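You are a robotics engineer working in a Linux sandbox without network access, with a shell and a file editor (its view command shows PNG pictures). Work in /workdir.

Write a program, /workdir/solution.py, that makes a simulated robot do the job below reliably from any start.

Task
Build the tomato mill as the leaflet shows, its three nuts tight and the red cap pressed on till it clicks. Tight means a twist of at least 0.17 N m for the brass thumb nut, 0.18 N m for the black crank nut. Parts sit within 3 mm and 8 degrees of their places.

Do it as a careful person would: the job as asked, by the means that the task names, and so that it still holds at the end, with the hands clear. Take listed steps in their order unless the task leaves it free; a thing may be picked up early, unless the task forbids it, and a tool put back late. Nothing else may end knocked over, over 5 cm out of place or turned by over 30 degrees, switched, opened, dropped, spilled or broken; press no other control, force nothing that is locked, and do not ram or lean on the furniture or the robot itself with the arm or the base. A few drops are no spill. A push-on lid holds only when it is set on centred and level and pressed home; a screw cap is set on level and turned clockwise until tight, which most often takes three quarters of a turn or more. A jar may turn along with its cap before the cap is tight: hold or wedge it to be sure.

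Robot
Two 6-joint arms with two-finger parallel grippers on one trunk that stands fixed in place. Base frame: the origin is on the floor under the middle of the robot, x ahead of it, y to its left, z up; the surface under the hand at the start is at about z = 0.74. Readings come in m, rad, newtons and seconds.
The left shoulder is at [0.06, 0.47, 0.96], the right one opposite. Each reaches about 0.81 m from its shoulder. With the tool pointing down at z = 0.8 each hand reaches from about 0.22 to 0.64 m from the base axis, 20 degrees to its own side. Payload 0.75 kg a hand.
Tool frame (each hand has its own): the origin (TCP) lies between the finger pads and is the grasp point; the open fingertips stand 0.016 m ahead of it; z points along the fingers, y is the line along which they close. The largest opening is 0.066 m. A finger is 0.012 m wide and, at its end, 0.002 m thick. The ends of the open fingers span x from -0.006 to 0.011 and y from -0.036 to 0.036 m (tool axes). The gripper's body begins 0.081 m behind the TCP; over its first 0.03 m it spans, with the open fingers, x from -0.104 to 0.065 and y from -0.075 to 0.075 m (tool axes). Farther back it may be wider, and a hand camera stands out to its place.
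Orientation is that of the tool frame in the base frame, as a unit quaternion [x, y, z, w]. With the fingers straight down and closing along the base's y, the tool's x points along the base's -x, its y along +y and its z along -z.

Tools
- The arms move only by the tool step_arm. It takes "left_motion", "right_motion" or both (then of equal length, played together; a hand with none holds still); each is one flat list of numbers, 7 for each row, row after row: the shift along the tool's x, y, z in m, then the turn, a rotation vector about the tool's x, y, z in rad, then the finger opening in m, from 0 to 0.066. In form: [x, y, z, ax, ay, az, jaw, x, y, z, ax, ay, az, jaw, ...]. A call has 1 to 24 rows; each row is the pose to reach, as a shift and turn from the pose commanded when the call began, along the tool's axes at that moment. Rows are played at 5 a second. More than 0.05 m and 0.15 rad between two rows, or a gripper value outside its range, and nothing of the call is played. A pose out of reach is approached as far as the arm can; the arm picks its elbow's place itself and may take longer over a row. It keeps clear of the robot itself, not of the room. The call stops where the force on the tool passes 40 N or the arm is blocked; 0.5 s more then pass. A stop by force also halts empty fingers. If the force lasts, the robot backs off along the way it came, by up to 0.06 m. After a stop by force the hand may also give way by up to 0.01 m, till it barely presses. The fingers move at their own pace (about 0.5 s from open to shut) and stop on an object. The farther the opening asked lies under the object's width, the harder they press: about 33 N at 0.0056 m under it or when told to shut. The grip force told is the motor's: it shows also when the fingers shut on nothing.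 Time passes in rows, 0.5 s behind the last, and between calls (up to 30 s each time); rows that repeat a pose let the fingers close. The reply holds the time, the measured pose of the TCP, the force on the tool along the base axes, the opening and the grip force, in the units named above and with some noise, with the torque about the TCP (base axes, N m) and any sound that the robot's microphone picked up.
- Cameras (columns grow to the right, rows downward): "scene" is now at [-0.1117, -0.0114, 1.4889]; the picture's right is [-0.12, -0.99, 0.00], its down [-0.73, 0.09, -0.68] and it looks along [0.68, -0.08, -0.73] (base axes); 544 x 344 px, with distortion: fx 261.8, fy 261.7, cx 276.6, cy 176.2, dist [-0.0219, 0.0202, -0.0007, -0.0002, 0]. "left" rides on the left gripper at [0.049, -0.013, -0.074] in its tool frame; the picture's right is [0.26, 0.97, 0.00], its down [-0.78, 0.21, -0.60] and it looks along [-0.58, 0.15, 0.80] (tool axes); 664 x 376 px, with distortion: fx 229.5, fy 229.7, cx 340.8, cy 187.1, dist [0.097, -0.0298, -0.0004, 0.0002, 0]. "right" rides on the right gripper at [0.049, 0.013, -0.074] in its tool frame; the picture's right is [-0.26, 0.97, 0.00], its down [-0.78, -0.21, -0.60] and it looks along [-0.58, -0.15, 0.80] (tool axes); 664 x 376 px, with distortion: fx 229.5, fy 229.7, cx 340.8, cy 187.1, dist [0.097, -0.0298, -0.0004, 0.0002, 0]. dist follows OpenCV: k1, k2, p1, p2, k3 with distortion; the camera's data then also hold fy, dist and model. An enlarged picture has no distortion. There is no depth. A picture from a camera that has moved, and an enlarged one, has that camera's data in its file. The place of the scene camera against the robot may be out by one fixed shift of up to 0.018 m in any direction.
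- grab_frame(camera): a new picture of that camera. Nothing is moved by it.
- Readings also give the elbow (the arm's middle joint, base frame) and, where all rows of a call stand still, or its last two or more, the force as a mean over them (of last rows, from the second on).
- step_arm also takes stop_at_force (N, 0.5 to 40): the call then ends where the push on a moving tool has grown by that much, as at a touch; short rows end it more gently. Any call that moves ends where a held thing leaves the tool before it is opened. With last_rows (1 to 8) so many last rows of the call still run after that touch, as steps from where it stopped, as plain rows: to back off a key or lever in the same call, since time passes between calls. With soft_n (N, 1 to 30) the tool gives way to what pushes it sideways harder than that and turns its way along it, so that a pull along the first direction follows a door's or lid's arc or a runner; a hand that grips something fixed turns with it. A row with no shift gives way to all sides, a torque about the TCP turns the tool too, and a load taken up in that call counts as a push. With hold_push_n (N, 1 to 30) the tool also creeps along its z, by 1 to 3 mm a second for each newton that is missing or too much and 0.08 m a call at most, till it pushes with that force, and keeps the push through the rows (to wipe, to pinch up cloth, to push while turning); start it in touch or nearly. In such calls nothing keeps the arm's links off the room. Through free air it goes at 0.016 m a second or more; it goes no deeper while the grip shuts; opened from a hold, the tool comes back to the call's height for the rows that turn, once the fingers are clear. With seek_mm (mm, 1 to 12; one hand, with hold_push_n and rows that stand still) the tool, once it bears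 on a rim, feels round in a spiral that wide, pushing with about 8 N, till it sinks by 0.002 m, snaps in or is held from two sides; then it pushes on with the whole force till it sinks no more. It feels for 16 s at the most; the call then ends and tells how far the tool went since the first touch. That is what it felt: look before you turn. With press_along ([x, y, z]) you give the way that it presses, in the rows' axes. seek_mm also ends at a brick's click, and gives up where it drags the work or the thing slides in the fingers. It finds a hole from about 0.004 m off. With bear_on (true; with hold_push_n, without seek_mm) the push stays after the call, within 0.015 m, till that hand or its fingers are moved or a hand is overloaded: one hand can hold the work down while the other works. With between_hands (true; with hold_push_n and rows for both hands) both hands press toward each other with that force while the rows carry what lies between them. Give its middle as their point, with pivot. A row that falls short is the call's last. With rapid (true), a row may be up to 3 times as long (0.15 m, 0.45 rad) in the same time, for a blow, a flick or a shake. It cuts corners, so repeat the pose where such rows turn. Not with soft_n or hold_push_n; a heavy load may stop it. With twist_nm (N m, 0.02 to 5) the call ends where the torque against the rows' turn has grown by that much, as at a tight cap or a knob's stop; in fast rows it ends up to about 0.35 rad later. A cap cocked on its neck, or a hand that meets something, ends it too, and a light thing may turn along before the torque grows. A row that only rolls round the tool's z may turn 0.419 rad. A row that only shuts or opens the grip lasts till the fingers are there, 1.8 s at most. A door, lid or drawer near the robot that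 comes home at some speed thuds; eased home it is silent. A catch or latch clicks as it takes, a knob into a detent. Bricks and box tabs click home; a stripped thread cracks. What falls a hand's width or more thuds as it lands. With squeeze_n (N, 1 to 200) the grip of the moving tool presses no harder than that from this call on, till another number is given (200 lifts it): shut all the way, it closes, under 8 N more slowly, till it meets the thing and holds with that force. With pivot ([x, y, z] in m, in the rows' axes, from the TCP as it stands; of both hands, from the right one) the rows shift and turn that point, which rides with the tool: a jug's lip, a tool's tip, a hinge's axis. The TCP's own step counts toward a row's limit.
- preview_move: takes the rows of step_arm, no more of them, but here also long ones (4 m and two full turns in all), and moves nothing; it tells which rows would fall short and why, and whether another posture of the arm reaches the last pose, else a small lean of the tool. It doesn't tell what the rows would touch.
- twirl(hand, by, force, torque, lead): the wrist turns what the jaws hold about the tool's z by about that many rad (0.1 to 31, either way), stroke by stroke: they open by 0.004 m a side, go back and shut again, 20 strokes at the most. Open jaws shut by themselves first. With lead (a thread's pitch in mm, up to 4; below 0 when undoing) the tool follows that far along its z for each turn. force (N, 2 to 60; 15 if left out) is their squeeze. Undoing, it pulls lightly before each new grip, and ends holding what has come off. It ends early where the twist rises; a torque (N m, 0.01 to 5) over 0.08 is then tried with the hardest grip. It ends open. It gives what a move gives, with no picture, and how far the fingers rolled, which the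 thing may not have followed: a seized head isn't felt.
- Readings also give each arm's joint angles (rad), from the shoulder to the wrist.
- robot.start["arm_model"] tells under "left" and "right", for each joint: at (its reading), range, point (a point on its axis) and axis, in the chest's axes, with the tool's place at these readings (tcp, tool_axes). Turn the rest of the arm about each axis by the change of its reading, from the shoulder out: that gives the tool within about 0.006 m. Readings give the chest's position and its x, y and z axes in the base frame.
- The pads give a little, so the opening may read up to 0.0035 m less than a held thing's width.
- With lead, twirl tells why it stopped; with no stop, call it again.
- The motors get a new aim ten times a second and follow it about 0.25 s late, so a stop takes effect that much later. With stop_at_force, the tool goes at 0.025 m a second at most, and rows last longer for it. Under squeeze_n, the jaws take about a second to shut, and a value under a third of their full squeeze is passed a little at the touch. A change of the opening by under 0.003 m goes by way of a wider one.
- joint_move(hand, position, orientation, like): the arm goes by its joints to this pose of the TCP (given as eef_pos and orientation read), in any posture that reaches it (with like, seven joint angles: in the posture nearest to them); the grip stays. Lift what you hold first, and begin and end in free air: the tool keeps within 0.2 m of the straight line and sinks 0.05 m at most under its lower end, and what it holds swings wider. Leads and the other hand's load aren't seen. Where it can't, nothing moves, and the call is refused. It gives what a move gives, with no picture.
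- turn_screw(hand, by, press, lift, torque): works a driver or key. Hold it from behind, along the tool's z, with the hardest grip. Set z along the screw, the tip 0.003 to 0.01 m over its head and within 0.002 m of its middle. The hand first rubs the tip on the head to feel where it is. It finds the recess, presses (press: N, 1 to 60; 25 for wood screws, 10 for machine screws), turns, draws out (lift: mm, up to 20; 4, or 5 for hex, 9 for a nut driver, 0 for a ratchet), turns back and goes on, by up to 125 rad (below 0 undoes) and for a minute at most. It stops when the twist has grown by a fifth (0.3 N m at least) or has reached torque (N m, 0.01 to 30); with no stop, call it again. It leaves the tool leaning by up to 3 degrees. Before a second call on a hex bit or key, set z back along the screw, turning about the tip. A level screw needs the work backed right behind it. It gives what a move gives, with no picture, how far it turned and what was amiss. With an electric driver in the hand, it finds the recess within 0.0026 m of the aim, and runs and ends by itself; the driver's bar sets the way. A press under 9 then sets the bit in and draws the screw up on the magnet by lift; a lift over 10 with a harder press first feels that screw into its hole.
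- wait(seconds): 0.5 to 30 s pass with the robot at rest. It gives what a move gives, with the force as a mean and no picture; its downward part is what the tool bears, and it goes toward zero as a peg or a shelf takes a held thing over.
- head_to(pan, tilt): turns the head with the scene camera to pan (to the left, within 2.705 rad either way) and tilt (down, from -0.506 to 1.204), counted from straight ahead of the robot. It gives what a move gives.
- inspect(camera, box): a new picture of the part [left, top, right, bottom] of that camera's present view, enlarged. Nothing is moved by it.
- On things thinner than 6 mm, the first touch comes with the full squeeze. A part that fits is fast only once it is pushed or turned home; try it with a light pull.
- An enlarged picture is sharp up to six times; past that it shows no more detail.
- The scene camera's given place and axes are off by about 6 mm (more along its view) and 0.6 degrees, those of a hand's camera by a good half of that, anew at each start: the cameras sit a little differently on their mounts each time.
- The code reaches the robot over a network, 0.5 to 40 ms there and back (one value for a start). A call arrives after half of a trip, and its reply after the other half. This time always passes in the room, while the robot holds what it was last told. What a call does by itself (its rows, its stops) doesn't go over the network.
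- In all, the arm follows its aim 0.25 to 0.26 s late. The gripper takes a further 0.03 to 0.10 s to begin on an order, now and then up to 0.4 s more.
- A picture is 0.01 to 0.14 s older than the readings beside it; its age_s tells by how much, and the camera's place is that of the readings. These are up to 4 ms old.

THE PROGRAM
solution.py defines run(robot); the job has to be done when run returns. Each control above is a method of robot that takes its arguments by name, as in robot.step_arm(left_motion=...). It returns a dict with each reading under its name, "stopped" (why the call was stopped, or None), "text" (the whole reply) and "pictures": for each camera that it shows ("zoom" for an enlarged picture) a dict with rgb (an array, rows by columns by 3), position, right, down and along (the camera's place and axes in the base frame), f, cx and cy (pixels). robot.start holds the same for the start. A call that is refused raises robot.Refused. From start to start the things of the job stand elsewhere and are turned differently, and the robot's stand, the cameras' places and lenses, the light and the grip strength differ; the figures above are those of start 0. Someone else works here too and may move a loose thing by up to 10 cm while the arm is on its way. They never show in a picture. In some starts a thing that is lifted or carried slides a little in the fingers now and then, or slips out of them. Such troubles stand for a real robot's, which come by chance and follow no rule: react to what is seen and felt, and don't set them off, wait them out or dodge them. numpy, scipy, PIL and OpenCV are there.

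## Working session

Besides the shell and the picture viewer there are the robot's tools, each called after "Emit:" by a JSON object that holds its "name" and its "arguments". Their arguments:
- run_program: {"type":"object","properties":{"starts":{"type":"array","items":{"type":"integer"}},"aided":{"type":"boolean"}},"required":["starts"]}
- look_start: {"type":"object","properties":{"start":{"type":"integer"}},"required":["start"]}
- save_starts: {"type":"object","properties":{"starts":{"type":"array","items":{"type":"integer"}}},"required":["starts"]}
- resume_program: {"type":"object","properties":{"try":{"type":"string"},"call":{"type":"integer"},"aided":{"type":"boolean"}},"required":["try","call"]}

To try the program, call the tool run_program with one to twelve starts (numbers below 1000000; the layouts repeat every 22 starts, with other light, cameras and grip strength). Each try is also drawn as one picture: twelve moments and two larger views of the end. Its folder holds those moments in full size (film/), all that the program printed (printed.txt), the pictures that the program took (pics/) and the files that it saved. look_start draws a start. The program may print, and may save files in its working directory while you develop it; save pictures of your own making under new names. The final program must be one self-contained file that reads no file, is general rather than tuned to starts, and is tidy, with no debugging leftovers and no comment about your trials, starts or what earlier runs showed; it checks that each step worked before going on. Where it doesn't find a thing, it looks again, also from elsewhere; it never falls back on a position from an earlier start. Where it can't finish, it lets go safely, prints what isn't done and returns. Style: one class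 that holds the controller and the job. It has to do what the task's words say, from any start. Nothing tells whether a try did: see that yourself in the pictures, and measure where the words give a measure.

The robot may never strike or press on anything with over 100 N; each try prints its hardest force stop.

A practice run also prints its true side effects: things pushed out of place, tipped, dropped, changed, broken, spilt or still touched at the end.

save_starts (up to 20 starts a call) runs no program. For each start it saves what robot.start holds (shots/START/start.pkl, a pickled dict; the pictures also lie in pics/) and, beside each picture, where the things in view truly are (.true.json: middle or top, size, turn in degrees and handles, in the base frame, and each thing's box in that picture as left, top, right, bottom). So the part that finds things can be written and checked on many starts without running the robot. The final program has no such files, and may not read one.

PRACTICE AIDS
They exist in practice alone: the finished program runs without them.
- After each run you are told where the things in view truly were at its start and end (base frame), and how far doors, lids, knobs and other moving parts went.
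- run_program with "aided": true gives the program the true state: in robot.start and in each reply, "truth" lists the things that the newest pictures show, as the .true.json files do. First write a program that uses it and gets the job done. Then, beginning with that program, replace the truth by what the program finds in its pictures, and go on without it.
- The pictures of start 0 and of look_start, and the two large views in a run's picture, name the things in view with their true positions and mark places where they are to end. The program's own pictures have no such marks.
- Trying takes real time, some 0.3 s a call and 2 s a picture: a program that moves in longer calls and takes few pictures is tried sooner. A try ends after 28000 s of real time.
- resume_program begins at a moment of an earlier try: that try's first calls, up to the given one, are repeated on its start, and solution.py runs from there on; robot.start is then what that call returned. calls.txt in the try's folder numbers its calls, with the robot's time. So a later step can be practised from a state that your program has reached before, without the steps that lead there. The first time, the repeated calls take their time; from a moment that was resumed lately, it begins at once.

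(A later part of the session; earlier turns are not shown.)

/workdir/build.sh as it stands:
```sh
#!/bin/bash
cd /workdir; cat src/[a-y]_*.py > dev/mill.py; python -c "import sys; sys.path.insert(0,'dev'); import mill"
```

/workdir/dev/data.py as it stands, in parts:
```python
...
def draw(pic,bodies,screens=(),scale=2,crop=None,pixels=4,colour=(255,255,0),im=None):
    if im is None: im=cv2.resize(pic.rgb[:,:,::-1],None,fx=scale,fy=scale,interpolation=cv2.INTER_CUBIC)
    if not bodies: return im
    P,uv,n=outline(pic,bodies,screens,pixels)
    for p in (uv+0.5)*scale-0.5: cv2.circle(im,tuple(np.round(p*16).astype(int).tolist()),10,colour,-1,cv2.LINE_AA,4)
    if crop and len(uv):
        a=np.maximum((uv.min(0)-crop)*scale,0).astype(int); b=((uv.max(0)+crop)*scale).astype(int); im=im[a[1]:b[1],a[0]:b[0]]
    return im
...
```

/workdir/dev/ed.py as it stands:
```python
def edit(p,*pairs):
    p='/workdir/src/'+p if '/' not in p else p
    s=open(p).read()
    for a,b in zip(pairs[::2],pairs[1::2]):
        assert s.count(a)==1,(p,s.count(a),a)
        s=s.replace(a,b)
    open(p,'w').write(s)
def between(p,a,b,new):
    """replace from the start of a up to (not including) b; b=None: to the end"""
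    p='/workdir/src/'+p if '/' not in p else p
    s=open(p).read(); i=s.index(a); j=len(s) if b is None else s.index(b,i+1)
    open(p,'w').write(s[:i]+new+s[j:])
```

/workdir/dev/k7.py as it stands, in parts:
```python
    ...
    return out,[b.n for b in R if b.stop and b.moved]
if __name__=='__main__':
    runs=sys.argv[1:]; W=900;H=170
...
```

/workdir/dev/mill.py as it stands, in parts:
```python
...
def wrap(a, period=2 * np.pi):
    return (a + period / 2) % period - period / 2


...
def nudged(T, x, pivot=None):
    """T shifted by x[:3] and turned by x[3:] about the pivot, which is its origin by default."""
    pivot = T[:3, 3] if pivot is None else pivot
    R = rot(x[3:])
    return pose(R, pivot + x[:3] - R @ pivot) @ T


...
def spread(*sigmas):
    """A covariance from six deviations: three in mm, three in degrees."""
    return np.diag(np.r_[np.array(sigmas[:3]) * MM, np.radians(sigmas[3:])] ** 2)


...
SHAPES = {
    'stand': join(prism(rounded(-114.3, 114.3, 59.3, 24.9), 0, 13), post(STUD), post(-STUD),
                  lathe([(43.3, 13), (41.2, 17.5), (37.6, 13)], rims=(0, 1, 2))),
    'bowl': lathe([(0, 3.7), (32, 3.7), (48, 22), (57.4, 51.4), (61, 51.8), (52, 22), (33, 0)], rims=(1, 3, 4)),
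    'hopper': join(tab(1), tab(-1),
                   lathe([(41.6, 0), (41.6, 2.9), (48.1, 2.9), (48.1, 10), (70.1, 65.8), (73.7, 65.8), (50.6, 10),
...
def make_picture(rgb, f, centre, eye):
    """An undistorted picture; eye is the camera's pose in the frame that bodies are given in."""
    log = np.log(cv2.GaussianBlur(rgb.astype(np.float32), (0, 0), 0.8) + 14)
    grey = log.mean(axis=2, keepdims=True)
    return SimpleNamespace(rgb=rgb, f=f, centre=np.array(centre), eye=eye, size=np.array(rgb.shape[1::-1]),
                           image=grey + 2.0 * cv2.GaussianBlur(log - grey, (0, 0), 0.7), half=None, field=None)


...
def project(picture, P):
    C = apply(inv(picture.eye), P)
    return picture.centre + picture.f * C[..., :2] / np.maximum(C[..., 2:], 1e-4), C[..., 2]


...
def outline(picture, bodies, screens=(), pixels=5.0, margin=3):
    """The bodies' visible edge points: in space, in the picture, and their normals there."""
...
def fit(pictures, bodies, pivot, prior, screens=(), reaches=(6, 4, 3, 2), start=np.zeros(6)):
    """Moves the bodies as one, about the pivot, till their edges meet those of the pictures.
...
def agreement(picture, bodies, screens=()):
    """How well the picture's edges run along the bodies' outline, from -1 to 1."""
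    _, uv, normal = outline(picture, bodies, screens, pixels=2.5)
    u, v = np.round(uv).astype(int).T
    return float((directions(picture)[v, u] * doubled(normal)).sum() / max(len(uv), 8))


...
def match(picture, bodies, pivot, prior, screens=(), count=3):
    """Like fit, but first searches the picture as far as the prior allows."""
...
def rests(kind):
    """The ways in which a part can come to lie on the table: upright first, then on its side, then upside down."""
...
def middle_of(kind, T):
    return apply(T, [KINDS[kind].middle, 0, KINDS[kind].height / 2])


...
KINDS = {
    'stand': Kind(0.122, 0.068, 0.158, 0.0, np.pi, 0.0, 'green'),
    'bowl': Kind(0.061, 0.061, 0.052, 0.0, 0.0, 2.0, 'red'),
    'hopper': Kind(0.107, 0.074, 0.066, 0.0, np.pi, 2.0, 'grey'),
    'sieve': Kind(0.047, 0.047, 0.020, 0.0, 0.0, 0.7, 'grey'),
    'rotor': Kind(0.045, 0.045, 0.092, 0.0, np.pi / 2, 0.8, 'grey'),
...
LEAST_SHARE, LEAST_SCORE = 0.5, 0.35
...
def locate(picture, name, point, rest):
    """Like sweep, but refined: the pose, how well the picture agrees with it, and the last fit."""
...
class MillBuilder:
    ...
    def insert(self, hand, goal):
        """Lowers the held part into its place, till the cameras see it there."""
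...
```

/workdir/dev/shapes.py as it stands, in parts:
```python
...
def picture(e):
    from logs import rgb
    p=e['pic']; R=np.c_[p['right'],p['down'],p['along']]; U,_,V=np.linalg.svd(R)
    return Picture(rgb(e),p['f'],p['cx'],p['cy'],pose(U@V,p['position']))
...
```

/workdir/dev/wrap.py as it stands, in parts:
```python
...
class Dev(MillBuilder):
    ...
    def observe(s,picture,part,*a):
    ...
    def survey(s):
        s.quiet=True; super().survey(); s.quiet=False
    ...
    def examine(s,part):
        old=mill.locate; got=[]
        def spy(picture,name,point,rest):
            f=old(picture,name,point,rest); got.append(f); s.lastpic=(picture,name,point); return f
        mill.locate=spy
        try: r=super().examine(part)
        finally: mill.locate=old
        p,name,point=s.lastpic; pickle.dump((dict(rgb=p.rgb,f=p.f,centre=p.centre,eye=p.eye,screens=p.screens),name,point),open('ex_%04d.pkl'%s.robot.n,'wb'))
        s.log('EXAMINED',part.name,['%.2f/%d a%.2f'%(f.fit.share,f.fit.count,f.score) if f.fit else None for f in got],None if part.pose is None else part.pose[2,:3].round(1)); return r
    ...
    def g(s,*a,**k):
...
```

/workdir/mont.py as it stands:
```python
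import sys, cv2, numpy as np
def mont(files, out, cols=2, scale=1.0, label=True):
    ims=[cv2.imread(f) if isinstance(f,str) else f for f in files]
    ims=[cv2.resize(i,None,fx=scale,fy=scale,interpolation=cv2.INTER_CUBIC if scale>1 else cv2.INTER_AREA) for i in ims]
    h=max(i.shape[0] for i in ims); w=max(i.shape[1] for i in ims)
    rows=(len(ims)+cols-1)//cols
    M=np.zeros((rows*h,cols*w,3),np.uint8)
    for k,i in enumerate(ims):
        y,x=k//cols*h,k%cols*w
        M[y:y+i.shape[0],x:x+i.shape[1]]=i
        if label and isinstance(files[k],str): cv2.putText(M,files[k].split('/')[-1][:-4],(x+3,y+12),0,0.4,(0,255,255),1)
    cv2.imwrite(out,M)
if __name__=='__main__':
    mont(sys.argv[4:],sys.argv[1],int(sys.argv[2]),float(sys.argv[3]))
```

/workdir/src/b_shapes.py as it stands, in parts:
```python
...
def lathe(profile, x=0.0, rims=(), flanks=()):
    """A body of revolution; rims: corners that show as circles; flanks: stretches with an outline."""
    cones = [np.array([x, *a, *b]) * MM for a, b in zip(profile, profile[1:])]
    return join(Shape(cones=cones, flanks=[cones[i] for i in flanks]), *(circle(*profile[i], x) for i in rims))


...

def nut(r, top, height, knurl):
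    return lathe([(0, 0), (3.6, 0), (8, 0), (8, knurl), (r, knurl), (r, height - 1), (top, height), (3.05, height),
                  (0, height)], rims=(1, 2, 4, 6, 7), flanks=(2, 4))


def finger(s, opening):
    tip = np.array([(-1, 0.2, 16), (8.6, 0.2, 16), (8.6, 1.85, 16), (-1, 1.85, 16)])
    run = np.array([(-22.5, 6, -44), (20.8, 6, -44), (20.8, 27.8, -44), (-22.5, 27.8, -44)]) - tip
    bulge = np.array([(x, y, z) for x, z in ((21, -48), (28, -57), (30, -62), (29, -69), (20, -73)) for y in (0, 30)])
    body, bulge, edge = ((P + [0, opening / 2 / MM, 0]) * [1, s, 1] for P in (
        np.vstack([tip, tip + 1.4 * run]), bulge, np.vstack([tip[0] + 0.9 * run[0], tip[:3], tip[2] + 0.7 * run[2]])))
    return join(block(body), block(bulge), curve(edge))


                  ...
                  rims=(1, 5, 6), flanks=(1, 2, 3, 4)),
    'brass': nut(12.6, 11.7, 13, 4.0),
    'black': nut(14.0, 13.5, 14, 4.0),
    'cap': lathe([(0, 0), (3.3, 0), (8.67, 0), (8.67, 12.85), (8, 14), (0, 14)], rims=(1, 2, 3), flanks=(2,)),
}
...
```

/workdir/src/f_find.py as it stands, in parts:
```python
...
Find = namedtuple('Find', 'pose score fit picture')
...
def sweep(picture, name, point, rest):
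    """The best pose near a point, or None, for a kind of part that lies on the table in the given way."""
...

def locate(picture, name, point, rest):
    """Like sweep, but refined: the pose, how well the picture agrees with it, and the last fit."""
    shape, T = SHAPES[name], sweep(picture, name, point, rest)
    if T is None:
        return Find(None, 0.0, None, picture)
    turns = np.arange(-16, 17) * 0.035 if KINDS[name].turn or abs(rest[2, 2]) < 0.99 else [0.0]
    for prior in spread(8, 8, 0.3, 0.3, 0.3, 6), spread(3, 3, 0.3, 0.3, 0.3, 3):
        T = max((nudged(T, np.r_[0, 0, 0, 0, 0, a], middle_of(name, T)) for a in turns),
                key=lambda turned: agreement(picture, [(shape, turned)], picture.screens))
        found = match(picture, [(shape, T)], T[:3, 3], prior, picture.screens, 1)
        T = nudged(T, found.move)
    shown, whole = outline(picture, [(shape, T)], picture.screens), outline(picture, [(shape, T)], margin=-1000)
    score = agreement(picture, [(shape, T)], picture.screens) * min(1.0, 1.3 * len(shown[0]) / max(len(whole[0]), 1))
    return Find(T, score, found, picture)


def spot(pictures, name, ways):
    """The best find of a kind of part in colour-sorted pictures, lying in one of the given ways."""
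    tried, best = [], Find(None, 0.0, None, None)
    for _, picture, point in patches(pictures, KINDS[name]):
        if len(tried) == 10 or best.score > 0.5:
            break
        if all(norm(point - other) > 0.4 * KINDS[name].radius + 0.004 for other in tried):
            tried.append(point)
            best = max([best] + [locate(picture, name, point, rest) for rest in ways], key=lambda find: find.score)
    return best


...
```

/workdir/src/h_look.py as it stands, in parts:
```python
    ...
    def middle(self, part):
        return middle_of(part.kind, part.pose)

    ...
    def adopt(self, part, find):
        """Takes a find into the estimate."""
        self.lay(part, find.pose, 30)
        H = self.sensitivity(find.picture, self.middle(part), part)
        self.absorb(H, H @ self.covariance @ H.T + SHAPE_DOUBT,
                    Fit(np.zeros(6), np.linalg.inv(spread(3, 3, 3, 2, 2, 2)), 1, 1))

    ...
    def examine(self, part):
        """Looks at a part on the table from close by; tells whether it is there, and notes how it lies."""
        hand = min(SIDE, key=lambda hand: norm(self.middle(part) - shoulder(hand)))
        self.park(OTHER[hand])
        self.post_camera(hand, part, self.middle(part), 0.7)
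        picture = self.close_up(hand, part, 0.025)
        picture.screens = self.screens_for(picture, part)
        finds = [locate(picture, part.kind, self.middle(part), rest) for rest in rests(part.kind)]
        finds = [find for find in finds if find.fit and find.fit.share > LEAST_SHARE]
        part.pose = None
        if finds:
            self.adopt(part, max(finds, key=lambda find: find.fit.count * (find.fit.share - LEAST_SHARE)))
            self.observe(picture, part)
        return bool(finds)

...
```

```bash
cd /workdir; ls runs/030_start*/ex_* runs/029_start*/ex_* 2>/dev/null; grep -h -E "EXAMINED|TROUBLE|stand_up|FALL|drop" runs/030_start34/log.txt runs/030_start13/log.txt | cut -c1-200; cat dev/fall.py; cat dev/data.py; cat dev/ed.py
```

```text
runs/030_start13/ex_0119.pkl
runs/030_start13/ex_0144.pkl
runs/030_start13/ex_0168.pkl
runs/030_start13/ex_0221.pkl
runs/030_start13/ex_0245.pkl
runs/030_start13/ex_0627.pkl
runs/030_start13/ex_0653.pkl
runs/030_start13/ex_0678.pkl
runs/030_start13/ex_0704.pkl
runs/030_start13/ex_0730.pkl
runs/030_start13/ex_0762.pkl
runs/030_start13/ex_0788.pkl
runs/030_start13/ex_0800.pkl
runs/030_start13/ex_0830.pkl
runs/030_start34/ex_0122.pkl
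runs/030_start34/ex_0147.pkl
runs/030_start34/ex_0171.pkl
runs/030_start34/ex_0221.pkl
runs/030_start34/ex_0255.pkl
runs/030_start34/ex_0282.pkl
runs/030_start34/ex_0313.pkl
runs/030_start34/ex_0337.pkl
runs/030_start34/ex_0369.pkl
runs/030_start34/ex_0394.pkl
runs/030_start34/ex_0426.pkl
runs/030_start34/ex_0435.pkl
runs/030_start34/ex_0461.pkl
 122  195.3     EXAMINED first brass nut ['0.59/148 a0.58', '0.41/145 a0.30', '0.68/170 a0.54'] [-0. -0. -1.]
 122  195.3 stand_up first brass nut
 147  236.3     EXAMINED first brass nut ['0.45/141 a0.27', '0.73/168 a0.58', '0.40/159 a0.22'] [-1. -0. -0.]
 171  272.4     EXAMINED first brass nut ['0.76/143 a0.61', '0.45/148 a0.41', '0.44/170 a0.32'] [-0. -0.  1.]
 221  348.5     EXAMINED cap ['0.79/90 a0.79', '0.52/96 a0.55', '0.66/136 a0.71'] [-0. -0.  1.]
 243  389.1   TROUBLE Astray the black nut did not stay where it was put
 255  409.3     EXAMINED black nut ['0.32/148 a0.30', '0.70/151 a0.51', '0.33/189 a0.22'] [-1. -0.  0.]
 255  409.3 stand_up black nut
 270  435.4     TROUBLE Trouble the right arm was stopped: stopped in row 6 (right hand): the held thing left the tool; the commanded pose is now the measured one
 282  450.5     EXAMINED black nut ['0.76/152 a0.56', '0.51/157 a0.47', '0.48/195 a0.35'] [ 0. -0.  1.]
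 313  494.0     EXAMINED grip ['0.24/154 a0.20', '0.96/126 a0.77'] [-1. -0. -0.]
 313  494.0 stand_up grip
 337  528.9     EXAMINED grip ['0.96/159 a0.79', '0.45/125 a0.42'] [ 0. -0.  1.]
 369  582.8     EXAMINED crank ['0.31/236 a0.12', '0.94/227 a0.62', '0.64/233 a0.39'] [-0.   1.  -0.1]
 369  582.8 stand_up crank
 394  623.4     EXAMINED crank ['0.90/225 a0.72', '0.21/169 a0.16', '0.29/180 a0.29'] [-0.  0.  1.]
 426  675.6     EXAMINED rotor ['0.25/187 a0.14', '0.45/64 a0.21'] None
 435  694.6     EXAMINED rotor ['0.28/227 a0.14', '0.81/265 a0.48'] [-0.9  0.4 -0.3]
 435  694.6 stand_up rotor
 461  735.0     EXAMINED rotor ['0.92/252 a0.62', '0.44/158 a0.19'] [ 0. -0.  1.]
 119  180.8     EXAMINED first brass nut ['0.48/141 a0.46', '0.57/143 a0.39', '0.71/167 a0.63'] [ 0. -0. -1.]
 119  180.8 stand_up first brass nut
 144  219.1     EXAMINED first brass nut ['0.38/138 a0.30', '0.74/140 a0.53', '0.38/168 a0.24'] [-1.  0. -0.]
 168  256.8     EXAMINED first brass nut ['0.81/139 a0.74', '0.43/142 a0.40', '0.44/165 a0.29'] [ 0. -0.  1.]
 221  339.5     EXAMINED cap ['0.62/88 a0.69', '0.60/94 a0.55', '0.64/134 a0.66'] [-0.  0. -1.]
 221  339.5 stand_up cap
 245  396.9     EXAMINED cap ['0.55/92 a0.76', '0.57/96 a0.55', '0.61/135 a0.71'] [ 0.  0. -1.]
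 268  466.1     TROUBLE Astray the cap did not stay where it was put
 318  535.3   TROUBLE Trouble the cap is nowhere to be seen
 361  592.6   TROUBLE Trouble the cap is nowhere to be seen
 404  649.3   TROUBLE Trouble the cap is nowhere to be seen
 447  705.4   TROUBLE Trouble the cap is nowhere to be seen
 490  762.0   TROUBLE Trouble the cap is nowhere to be seen
 533  818.3   TROUBLE Trouble the cap is nowhere to be seen
 576  874.9   TROUBLE Trouble the cap is nowhere to be seen
 627  953.9     EXAMINED black nut ['0.52/151 a0.57', '0.46/157 a0.30', '0.68/197 a0.62'] [ 0.  0. -1.]
 627  953.9 stand_up black nut
 653  998.5     EXAMINED black nut ['0.41/142 a0.24', '0.53/148 a0.44', '0.37/184 a0.22'] [-1. -0. -0.]
 678 1032.9     EXAMINED black nut ['0.70/152 a0.62', '0.49/159 a0.34', '0.68/196 a0.63'] [ 0.  0. -1.]
 704 1077.2     EXAMINED black nut ['0.32/142 a0.17', '0.56/149 a0.45', '0.34/184 a0.20'] [-1. -0.  0.]
 730 1116.7     EXAMINED black nut ['0.75/152 a0.60', '0.50/159 a0.32', '0.61/199 a0.57'] [-0.  0.  1.]
 762 1163.5     EXAMINED grip ['0.32/169 a0.18', '0.94/157 a0.69'] [-1.  0.  0.]
 762 1163.5 stand_up grip
 788 1203.9     EXAMINED grip ['0.93/156 a0.80', '0.59/119 a0.36'] [0. 0. 1.]
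 800 1219.2     EXAMINED crank ['0.94/244 a0.76', '0.42/182 a0.31', '0.45/186 a0.35'] [-0. -0.  1.]
 830 1285.7     EXAMINED rotor ['0.52/165 a0.24', '0.55/143 a0.19'] [-0.9  0.4 -0.3]
 830 1285.7 stand_up rotor
 830 1285.7   TROUBLE Trouble there is no way to stand the rotor up again
 833 1292.7 stand_up rotor
 833 1292.7   TROUBLE Trouble there is no way to stand the rotor up again
 836 1297.9 stand_up rotor
 836 1297.9   TROUBLE Trouble there is no way to stand the rotor up again
 839 1303.2 stand_up rotor
 839 1303.2   TROUBLE Trouble there is no way to stand the rotor up again
 842 1307.8 stand_up rotor
 842 1307.8   TROUBLE Trouble there is no way to stand the rotor up again
 845 1312.9 stand_up rotor
 845 1312.9   TROUBLE Trouble there is no way to stand the rotor up again
 848 1318.0 stand_up rotor
 848 1318.0   TROUBLE Trouble there is no way to stand the rotor up again
 851 1323.0 stand_up rotor
 851 1323.0   TROUBLE Trouble there is no way to stand the rotor up again
import sys; sys.path.insert(0,'/workdir/dev')
from wrap import *
def topple(m,part,goal,then=None):
    kind=part.kind; obstacles,(spots,room)=m.obstacles(part),m.free_spots(part); rest=rest_of(kind,part.pose)
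    awkward=[np.abs(norm(spots[:,:2,3]-shoulder(h)[:2])-0.42)-2*np.minimum(room,0.07)+0.2*norm(spots[:,:2,3]-part.pose[:2,3]) for h in SIDE]
    places=np.vstack(spots[np.argsort(awkward,axis=1)[:,:9:4].ravel(),None]@spins(np.pi/4)); O=[]
    for place in places@goal:
        a=m.transfer(part,part.pose,place[None],turning_grasps(kind,goal,rest),obstacles)
        b=a and then is not None and m.transfer(part,place,place@inv(goal)@spins(0)@then,turning_grasps(kind,then,goal),obstacles)
        if a and (b or then is None): O.append((a.cost+(b.cost if b else 0),a,place@a.turn))
    if not O: raise Trouble('no topple')
    _,plan,T=min(O,key=lambda o:o[0]); m.log('TOPPLE',part.name,fmt(plan))
    m.pick(part,plan.hand,plan.grasp); m.put_down(plan.hand,T,plan.grasp.opening)
def test(m,names):
    m.persist(lambda:None)
    for name in names:
        p=m.parts[name]; R=rests(p.kind)
        try:
            topple(m,p,R[1],R[2] if len(R)>2 and p.kind!='crank' else None)
            if len(R)>2 and p.kind!='crank': topple(m,p,R[2])
        except Trouble as e: m.log('topple failed',e); m.get_clear()
        p.pose=None
        try: m.persist(lambda:None)
        except Trouble as e: m.log('FAILED',e); m.get_clear(); del m.parts[name]
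def run(robot):
    m=begin(robot)
    try:
        m.survey(); test(m,['first brass nut','cap','black nut','grip','crank','rotor'])
    except Exception as e: m.log(traceback.format_exc()); print(repr(e))
    m.finish()
import sys,pickle,json,glob; sys.path.insert(0,'/workdir/dev'); sys.path.insert(0,'/workdir')
from mill import *
import mill
from mont import mont
np.set_printoptions(linewidth=220,suppress=True,precision=2)
NAMES={'tomato mill stand':'stand','sauce bowl':'bowl','mill hopper':'hopper','sieve disc':'sieve','mill rotor':'rotor','mill bridge':'bridge','mill crank':'crank','wooden grip':'grip','brass thumb nut':'brass','black crank nut':'black','red grip cap':'cap'}
def truth_parts(things):
    out=[]
    for t in things:
        if t['name'] in NAMES:
            n=NAMES[t['name']]; T=pose(rot_z(np.radians(t['yaw'])),[*t['centre'][:2],0.74])
            if n=='crank': T=T@shift([-0.0275,0,0])
            out.append((n,T))
    return out
def survey(s):
    D=pickle.load(open(f'/workdir/runs/011_start{s}/survey.pkl','rb')); P=[]
    for d in D['pics']:
        p=make_picture(d['rgb'],d['f'],d['centre'],d['eye']); vars(p).update(d); p.screens=[]; P.append(p)
    return P,truth_parts(D['truth']),D
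STARTS=[1,2,4,6,7,8,9,11,12,13,14,15]
def draw(pic,bodies,screens=(),scale=2,crop=None,pixels=4,colour=(255,255,0),im=None):
    if im is None: im=cv2.resize(pic.rgb[:,:,::-1],None,fx=scale,fy=scale,interpolation=cv2.INTER_CUBIC)
    if not bodies: return im
    P,uv,n=outline(pic,bodies,screens,pixels)
    for p in (uv+0.5)*scale-0.5: cv2.circle(im,tuple(np.round(p*16).astype(int).tolist()),10,colour,-1,cv2.LINE_AA,4)
    if crop and len(uv):
        a=np.maximum((uv.min(0)-crop)*scale,0).astype(int); b=((uv.max(0)+crop)*scale).astype(int); im=im[a[1]:b[1],a[0]:b[0]]
    return im
def fitsize(im,w,h):
    k=min(w/im.shape[1],h/im.shape[0]); return cv2.resize(im,None,fx=k,fy=k,interpolation=cv2.INTER_AREA if k<1 else cv2.INTER_CUBIC)
def edit(p,*pairs):
    p='/workdir/src/'+p if '/' not in p else p
    s=open(p).read()
    for a,b in zip(pairs[::2],pairs[1::2]):
        assert s.count(a)==1,(p,s.count(a),a)
        s=s.replace(a,b)
    open(p,'w').write(s)
def between(p,a,b,new):
    """replace from the start of a up to (not including) b; b=None: to the end"""
    p='/workdir/src/'+p if '/' not in p else p
    s=open(p).read(); i=s.index(a); j=len(s) if b is None else s.index(b,i+1)
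    open(p,'w').write(s[:i]+new+s[j:])
```

```bash
cd /workdir; cat > dev/t_ex.py <<'E'
import sys; sys.path.insert(0,'/workdir/dev')
from data import *
def load(f):
    d,name,point=pickle.load(open(f,'rb')); p=make_picture(d['rgb'],d['f'],d['centre'],d['eye']); p.screens=d['screens']; return p,name,point
if __name__=='__main__':
    ims=[]
    for f in sorted(glob.glob('/workdir/runs/030_start*/ex_*.pkl')):
        p,name,point=load(f)
        if name not in('cap','black','brass'): continue
        R=rests(name); F=[locate(p,name,point,r) for r in R]
        if max(range(3),key=lambda i:F[i].fit.share)==1: continue
        c=project(p,middle_of(name,F[0].pose))[0]*2; h=110
        row=[]
        for k in (None,0,2):
            im=draw(p,[] if k is None else [(SHAPES[name],F[k].pose)],p.screens)
            im=np.pad(im,((h,h),(h,h),(0,0)))[int(c[1]):int(c[1])+2*h,int(c[0]):int(c[0])+2*h]; row.append(im)
        im=np.hstack(row); cv2.putText(im,f[-20:-4],(5,15),0,0.5,(255,255,255)); ims.append(im)
    while len(ims)%3: ims.append(ims[0]*0)
    cv2.imwrite('/workdir/v/a.jpg',np.vstack([np.hstack(ims[i:i+3]) for i in range(0,len(ims),3)]))
E
python dev/t_ex.py
```

```text
(no output)
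```

View /workdir/v/a.jpg

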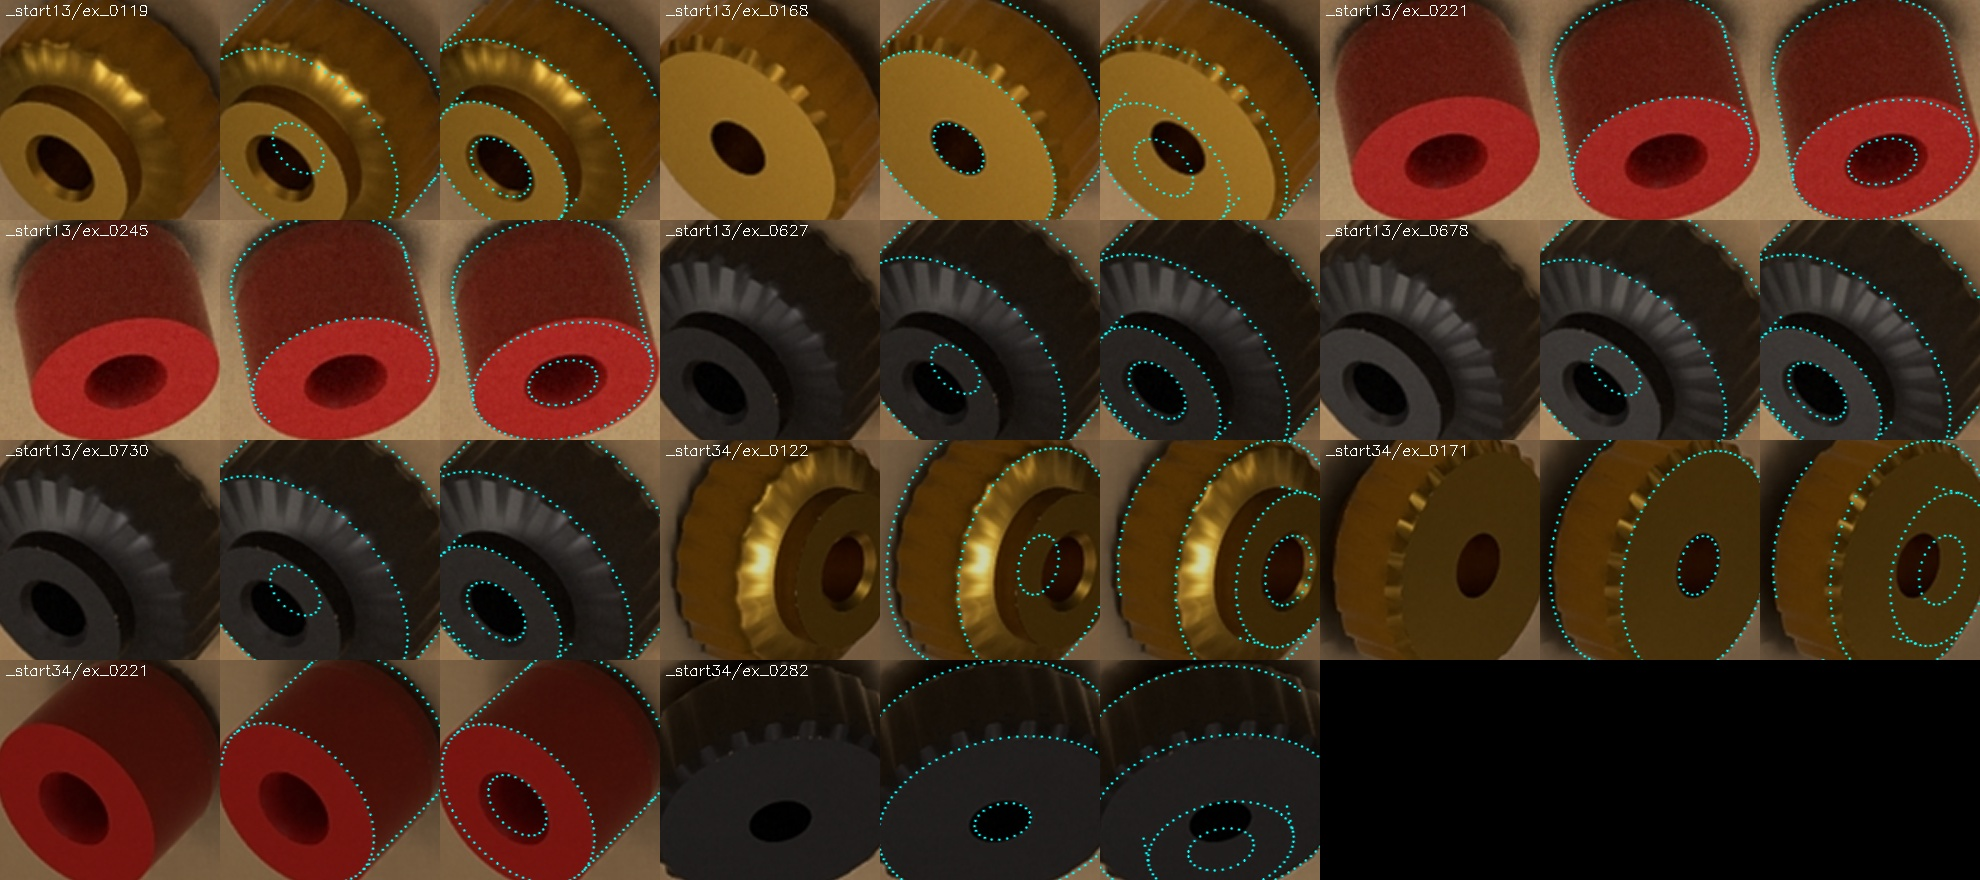

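```bash
cd /workdir; cat > dev/t_ex2.py <<'E'
import sys; sys.path.insert(0,'/workdir/dev')
from t_ex import *
ims=[]
for f in ['13/ex_0144','13/ex_0653','13/ex_0704','34/ex_0147','34/ex_0255','13/ex_0830']:
    p,name,point=load('/workdir/runs/030_start'+f+'.pkl')
    F=locate(p,name,point,rests(name)[1])
    c=project(p,middle_of(name,F.pose))[0]*1.5; h=160 if name!='rotor' else 250
    row=[]
    for k in (0,1):
        im=draw(p,[(SHAPES[name],F.pose)]*k,p.screens,scale=1.5)
        im=np.pad(im,((h,h),(h,h),(0,0)))[int(c[1]):int(c[1])+2*h,int(c[0]):int(c[0])+2*h]; row.append(cv2.resize(im,(320,320)))
    im=np.hstack(row); im=(255*(im/255.)**0.6).astype(np.uint8); cv2.putText(im,f,(5,15),0,0.5,(255,255,255)); ims.append(im)
cv2.imwrite('/workdir/v/a.jpg',np.vstack([np.hstack(ims[i:i+3]) for i in range(0,len(ims),3)]))
E
python dev/t_ex2.py
```

```text
(no output)
```

View /workdir/v/a.jpg

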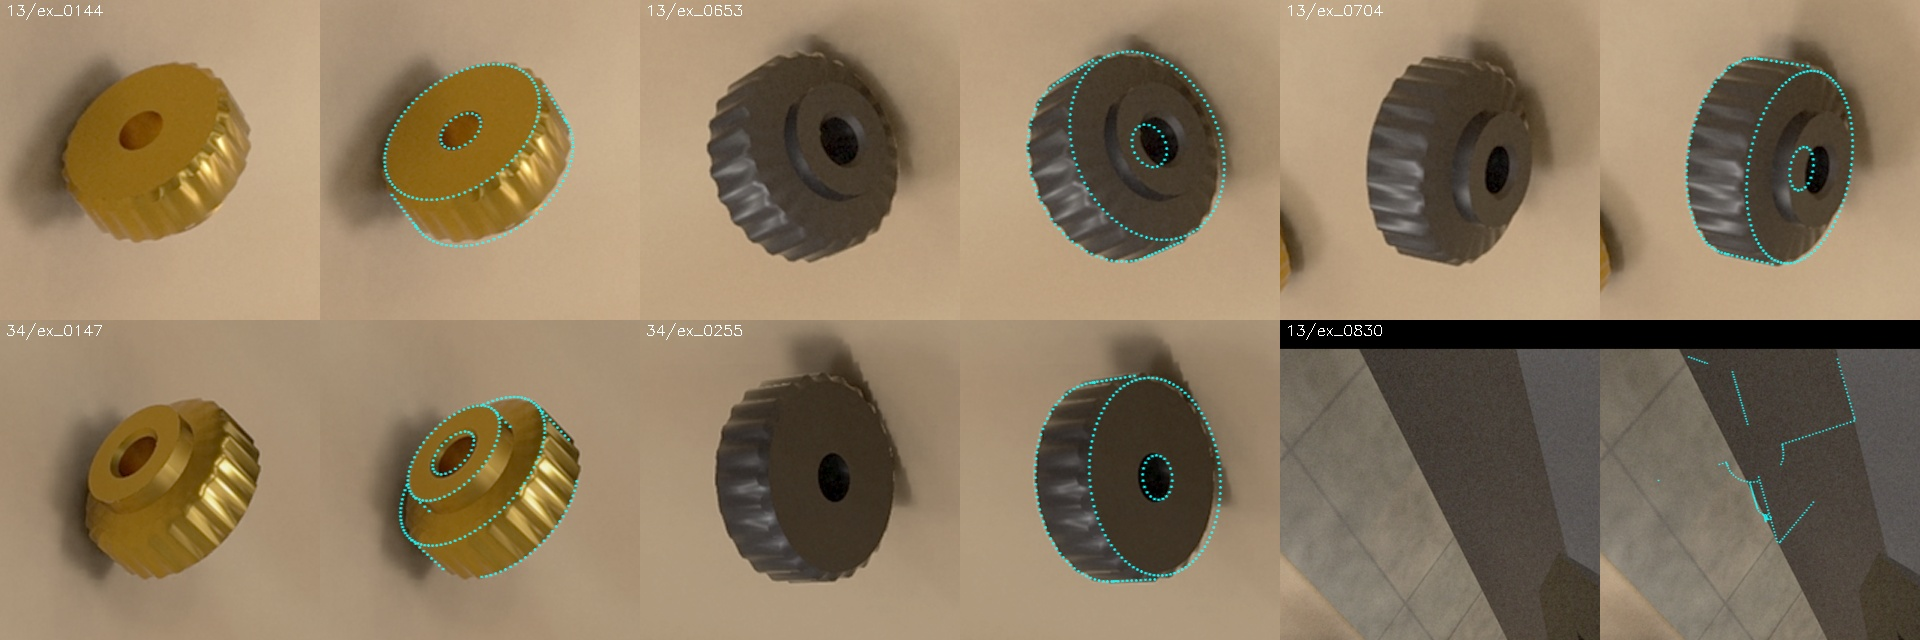

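```bash
cd /workdir; cat > dev/t_ex3.py <<'E'
import sys; sys.path.insert(0,'/workdir/dev')
from t_ex import *
def nut2(r,top,height,cr,ch,kn,hole,ch2):
    return lathe([(0,0),(hole,0),(cr,0),(cr,ch),(r,kn),(r,height-ch2),(top,height),(3.05,height),(0,height)],rims=(1,2,3,4,6,7),flanks=(2,4))
def cap2(r,hole,top,h):
    return lathe([(0,0),(hole,0),(r,0),(r,h),(top,14),(0,14)],rims=(1,2,3),flanks=(2,))
D={'brass':[('13/ex_0119',2),('13/ex_0168',0),('34/ex_0122',2),('34/ex_0171',0),('13/ex_0144',1),('34/ex_0147',1)],
   'black':[('13/ex_0627',2),('13/ex_0678',2),('13/ex_0730',2),('34/ex_0282',0),('34/ex_0255',1),('13/ex_0653',3),('13/ex_0704',3)],
   'cap':[('13/ex_0221',2),('13/ex_0245',2),('34/ex_0221',2)]}
P0={'brass':[12.6,11.7,13,8,2.5,5,3.2,1],'black':[14,13.5,14,8,2.5,5,3.2,1],'cap':[8.67,3.7,8,12.85]}
for name in D:
    items=[]
    for f,k in D[name]:
        p,_,point=load('/workdir/runs/030_start'+f+'.pkl'); T=locate(p,name,point,rests(name)[1 if k==3 else k]).pose
        if k==3: T=nudged(T,np.r_[0,0,0,0,0,np.pi],middle_of(name,T)); T=nudged(T,match(p,[(SHAPES[name],T)],T[:3,3],spread(5,5,0.3,0.3,0.3,8),p.screens).move)
        items.append([p,T])
    make=cap2 if name=='cap' else nut2
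    def score(x,update=False):
        s=0; L=[]
        for it in items:
            p,T=it; sh=make(*x); f=fit([p],[(sh,T)],T[:3,3],spread(2,2,1,1,1,3),p.screens,(6,4,3,2)); T=nudged(T,f.move); a=agreement(p,[(sh,T)],p.screens); s+=a; L.append('%.2f/%.2f'%(a,f.share))
            if update: it[1]=T
        if update: print(name,np.round(x,2),L)
        return s
    x=np.array(P0[name],float); score(x,True)
    for step in (0.6,0.3,0.15):
        for _ in range(2):
            for j in range(len(x)):
                if name!='cap' and j in(2,7): continue
                x=max([x+d*step*np.eye(len(x))[j] for d in(0,1,-1)],key=score)
        score(x,True)
E
python dev/t_ex3.py
```

```text
brass [12.6 11.7 13.   8.   2.5  5.   3.2  1. ] ['0.65/0.75', '0.75/0.86', '0.57/0.79', '0.61/0.82', '0.66/0.91', '0.49/0.76']
brass [12.6 11.7 13.   8.   3.1  4.4  4.4  1. ] ['0.70/0.83', '0.75/0.92', '0.65/0.81', '0.65/0.86', '0.66/0.84', '0.61/0.86']
brass [12.6 11.7 13.   8.   3.1  4.4  4.4  1. ] ['0.69/0.81', '0.75/0.92', '0.65/0.84', '0.66/0.87', '0.66/0.88', '0.61/0.86']
brass [12.6  11.7  13.    8.15  3.1   4.4   4.4   1.  ] ['0.70/0.85', '0.76/0.93', '0.65/0.84', '0.66/0.86', '0.67/0.87', '0.61/0.90']
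black [14.  13.5 14.   8.   2.5  5.   3.2  1. ] ['0.62/0.76', '0.65/0.76', '0.62/0.74', '0.52/0.72', '0.54/0.74', '0.43/0.73', '0.42/0.64']
black [14.  12.9 14.   8.   2.5  4.4  3.2  1. ] ['0.63/0.69', '0.66/0.71', '0.62/0.73', '0.61/0.83', '0.59/0.73', '0.42/0.72', '0.43/0.61']
black [14.  13.2 14.   8.   2.8  4.1  3.2  1. ] ['0.63/0.69', '0.67/0.72', '0.63/0.72', '0.61/0.87', '0.60/0.72', '0.44/0.66', '0.47/0.67']
black [13.85 13.35 14.    8.    2.8   3.8   3.2   1.  ] ['0.65/0.71', '0.67/0.72', '0.64/0.73', '0.62/0.87', '0.57/0.72', '0.44/0.58', '0.48/0.69']
cap [ 8.67  3.7   8.   12.85] ['0.79/0.86', '0.81/0.78', '0.82/0.87']
cap [ 8.67  3.7   8.   13.45] ['0.84/0.91', '0.84/0.92', '0.82/0.89']
cap [ 8.67  3.7   8.   13.45] ['0.84/0.92', '0.84/0.92', '0.82/0.89']
cap [ 8.52  3.7   8.   13.15] ['0.85/0.92', '0.84/0.92', '0.83/0.91']
```

```bash
cd /workdir; cp -r src /tmp/src_bak6; python - <<'E'
import sys; sys.path.insert(0,'dev')
from ed import *
between('b_shapes.py','def nut(','def finger(','''def nut(r, top, height):
    return lathe([(0, 1.2), (3.1, 1.2), (4.4, 0), (8, 0), (8, 3), (r, 4.1), (r, height - 1), (top, height),
                  (3.05, height), (0, height)], rims=(1, 2, 3, 4, 5, 7, 8), flanks=(3, 5))


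''')
edit('b_shapes.py',"nut(12.6, 11.7, 13, 4.0)","nut(12.6, 11.7, 13)","nut(14.0, 13.5, 14, 4.0)","nut(14.0, 13.35, 14)","(3.3, 0), (8.67, 0)","(3.7, 0), (8.67, 0)")
between('f_find.py','def locate(','def spot(','''def refine(picture, name, T):
    """A part's pose on the table near T, how well the picture agrees with it, and the last fit."""
    if T is None:
        return Find(None, 0.0, None, picture)
    shape = SHAPES[name]
    turns = np.arange(-16, 17) * 0.035 if KINDS[name].turn or abs(T[2, 2]) < 0.99 else [0.0]
    for prior in spread(8, 8, 0.3, 0.3, 0.3, 6), spread(3, 3, 0.3, 0.3, 0.3, 3):
        T = max((nudged(T, np.r_[0, 0, 0, 0, 0, a], middle_of(name, T)) for a in turns),
                key=lambda turned: agreement(picture, [(shape, turned)], picture.screens))
        found = match(picture, [(shape, T)], T[:3, 3], prior, picture.screens, 1)
        T = nudged(T, found.move)
    shown, whole = outline(picture, [(shape, T)], picture.screens), outline(picture, [(shape, T)], margin=-1000)
    score = agreement(picture, [(shape, T)], picture.screens) * min(1.0, 1.3 * len(shown[0]) / max(len(whole[0]), 1))
    return Find(T, score, found, picture)


def recognise(picture, name, point):
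    """The find of a part in a close picture, whichever way it lies; None if it is not there."""
    poses = [T for T in (sweep(picture, name, point, rest) for rest in rests(name)) if T is not None]
    poses += [nudged(T, np.r_[0, 0, 0, 0, 0, np.pi], middle_of(name, T)) for T in poses if abs(T[2, 2]) < 0.1]
    finds = [find for find in (refine(picture, name, T) for T in poses)
             if find.score > LEAST_SCORE and find.fit.share > LEAST_SHARE]
    return max(finds, key=lambda find: find.fit.count * (find.fit.share + find.score - 0.8), default=None)


''')
edit('f_find.py',"best = max([best] + [locate(picture, name, point, rest) for rest in ways], key=lambda find: find.score)",
"""finds = [refine(picture, name, sweep(picture, name, point, rest)) for rest in ways]
            best = max([best] + finds, key=lambda find: find.score)""")
between('h_look.py',"        finds = [locate(","    def survey(","""        find, part.pose = recognise(picture, part.kind, self.middle(part)), None
        if find:
            self.adopt(part, find)
            self.observe(picture, part)
        return find is not None

""")
edit('/workdir/dev/wrap.py',"""        old=mill.locate; got=[]
        def spy(picture,name,point,rest):
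            f=old(picture,name,point,rest); got.append(f); s.lastpic=(picture,name,point); return f
        mill.locate=spy
        try: r=super().examine(part)
        finally: mill.locate=old""","""        old=mill.refine; got=[]; point=s.middle(part)
        def spy(picture,name,T):
            f=old(picture,name,T); got.append(f); s.lastpic=(picture,name,point); return f
        mill.refine=spy
        try: r=super().examine(part)
        finally: mill.refine=old
        if not got: return r""")
E
./build.sh; cat > dev/t_ex4.py <<'E'
import sys; sys.path.insert(0,'/workdir/dev')
from t_ex import *
old=mill.refine
for f in sorted(glob.glob('/workdir/runs/030_start*/ex_*.pkl')):
    p,name,point=load(f); got=[]
    def spy(*a): got.append(old(*a)); return got[-1]
    mill.refine=spy; r=recognise(p,name,point)
    print(f[-14:-4],name,[('*' if g is r else '')+'%.2f/%.2f/%d=%d'%(g.score,g.fit.share,g.fit.count,g.fit.count*(g.fit.share+g.score-0.8)) for g in got])
E
python dev/t_ex4.py
```

```text
13/ex_0119 brass ['0.47/0.45/141=17', '0.39/0.55/143=19', '*0.66/0.72/207=120', '0.27/0.44/216=-19']
13/ex_0144 brass ['0.30/0.39/138=-15', '*0.56/0.74/141=70', '0.17/0.36/211=-56', '0.27/0.46/211=-13']
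13/ex_0168 brass ['*0.75/0.88/143=118', '0.40/0.45/141=6', '0.22/0.37/206=-42', '0.25/0.39/211=-34']
13/ex_0221 cap ['0.69/0.59/88=42', '0.55/0.59/94=31', '*0.70/0.65/137=75', '0.46/0.59/135=33']
13/ex_0245 cap ['0.74/0.59/91=48', '0.55/0.56/96=29', '*0.71/0.64/137=76', '0.48/0.62/136=41']
13/ex_0627 black ['0.61/0.71/150=77', '0.29/0.46/157=-6', '*0.60/0.65/233=104', '0.21/0.40/236=-44']
13/ex_0653 black ['0.27/0.40/141=-18', '0.39/0.61/148=29', '0.18/0.29/232=-76', '*0.44/0.66/226=67']
13/ex_0678 black ['0.62/0.71/151=79', '0.34/0.45/158=-1', '*0.63/0.67/232=117', '0.23/0.44/236=-29']
13/ex_0704 black ['0.18/0.35/142=-39', '0.46/0.59/147=36', '0.14/0.32/216=-72', '*0.49/0.69/219=83']
13/ex_0730 black ['0.60/0.69/153=75', '0.32/0.43/158=-7', '*0.58/0.61/238=92', '0.20/0.42/241=-42']
13/ex_0762 grip ['0.18/0.31/169=-52', '*0.69/0.95/157=132', '0.71/0.91/127=105']
13/ex_0788 grip ['*0.80/0.94/156=145', '0.36/0.59/119=17', '0.31/0.56/153=11']
13/ex_0800 crank ['*0.76/0.93/244=217', '0.31/0.43/182=-10', '0.35/0.45/186=0']
13/ex_0830 rotor ['0.24/0.52/166=-6', '0.19/0.54/143=-10']
34/ex_0122 brass ['0.57/0.59/146=53', '0.30/0.41/145=-14', '*0.62/0.75/210=119', '0.27/0.52/221=-2']
34/ex_0147 brass ['0.26/0.44/141=-13', '*0.58/0.82/207=124', '0.19/0.42/199=-36', '0.25/0.45/139=-13']
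34/ex_0171 brass ['*0.63/0.84/144=96', '0.40/0.43/146=5', '0.25/0.37/209=-37', '0.29/0.41/221=-23']
34/ex_0221 cap ['0.78/0.74/90=65', '0.55/0.55/94=28', '*0.72/0.66/137=79', '0.49/0.47/135=20']
34/ex_0255 black ['0.29/0.32/146=-26', '*0.53/0.71/150=67', '0.18/0.27/225=-80', '0.17/0.26/227=-82']
34/ex_0282 black ['*0.59/0.79/150=86', '0.48/0.57/155=39', '0.27/0.39/232=-34', '0.25/0.32/244=-56']
34/ex_0313 grip ['0.20/0.25/154=-53', '0.77/0.96/126=117', '*0.74/0.92/156=135']
34/ex_0337 grip ['*0.79/0.96/159=152', '0.41/0.46/123=8', '0.34/0.38/154=-13']
34/ex_0369 crank ['0.12/0.31/236=-86', '*0.62/0.94/227=172', '0.39/0.64/233=53']
34/ex_0394 crank ['*0.72/0.90/225=185', '0.16/0.21/169=-72', '0.29/0.44/191=-13']
34/ex_0426 rotor ['0.14/0.25/187=-76', '0.21/0.45/64=-8']
34/ex_0435 rotor ['0.16/0.24/230=-93', '*0.48/0.81/265=130']
34/ex_0461 rotor ['*0.62/0.92/252=188', '0.23/0.32/199=-49']
```

```bash
cd /workdir; python - <<'E'
import sys; sys.path.insert(0,'dev')
from ed import *
edit('f_find.py',"spread(8, 8, 0.3, 0.3, 0.3, 6), spread(3, 3, 0.3, 0.3, 0.3, 3):","spread(8, 8, 0.3, 0.3, 0.3, 6), spread(3, 3, 1.5, 1, 1, 3):")
E
./build.sh; python dev/t_ex4.py | grep -E "cap|black|brass"
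```

```text
13/ex_0119 brass ['0.54/0.58/138=43', '0.40/0.59/143=26', '*0.68/0.74/208=127', '0.29/0.45/211=-11']
13/ex_0144 brass ['0.32/0.39/140=-12', '*0.62/0.77/144=85', '0.17/0.38/211=-52', '0.28/0.46/209=-12']
13/ex_0168 brass ['*0.75/0.91/141=121', '0.45/0.51/138=23', '0.24/0.39/207=-34', '0.29/0.43/210=-16']
13/ex_0221 cap ['0.78/0.89/92=79', '0.55/0.58/96=31', '*0.83/0.84/142=123', '0.50/0.62/137=43']
13/ex_0245 cap ['0.81/0.82/91=76', '0.58/0.64/98=41', '*0.83/0.87/143=128', '0.50/0.60/138=41']
13/ex_0627 black ['0.62/0.79/149=90', '0.35/0.50/152=8', '*0.61/0.68/235=114', '0.24/0.42/229=-30']
13/ex_0653 black ['0.30/0.40/142=-14', '0.49/0.71/150=59', '0.18/0.29/234=-76', '*0.45/0.68/228=74']
13/ex_0678 black ['0.62/0.74/149=84', '0.37/0.51/155=13', '*0.65/0.71/234=131', '0.25/0.47/231=-18']
13/ex_0704 black ['0.19/0.37/142=-33', '0.47/0.55/146=31', '0.14/0.34/217=-69', '*0.47/0.75/216=90']
13/ex_0730 black ['0.60/0.76/151=85', '0.35/0.49/155=5', '*0.60/0.69/239=117', '0.23/0.43/235=-33']
34/ex_0122 brass ['0.61/0.76/143=82', '0.30/0.43/143=-9', '*0.62/0.75/210=120', '0.29/0.51/217=0']
34/ex_0147 brass ['0.28/0.50/141=-2', '*0.59/0.84/206=129', '0.20/0.42/197=-36', '0.25/0.44/138=-14']
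34/ex_0171 brass ['*0.65/0.83/144=97', '0.39/0.54/149=20', '0.29/0.37/210=-29', '0.30/0.44/221=-12']
34/ex_0221 cap ['0.81/0.86/92=79', '0.56/0.52/96=26', '*0.82/0.91/140=129', '0.51/0.50/137=28']
34/ex_0255 black ['0.31/0.34/149=-21', '*0.58/0.72/149=74', '0.18/0.27/224=-79', '0.18/0.30/226=-74']
34/ex_0282 black ['*0.60/0.85/150=96', '0.49/0.57/155=41', '0.29/0.43/232=-18', '0.25/0.33/243=-55']
```

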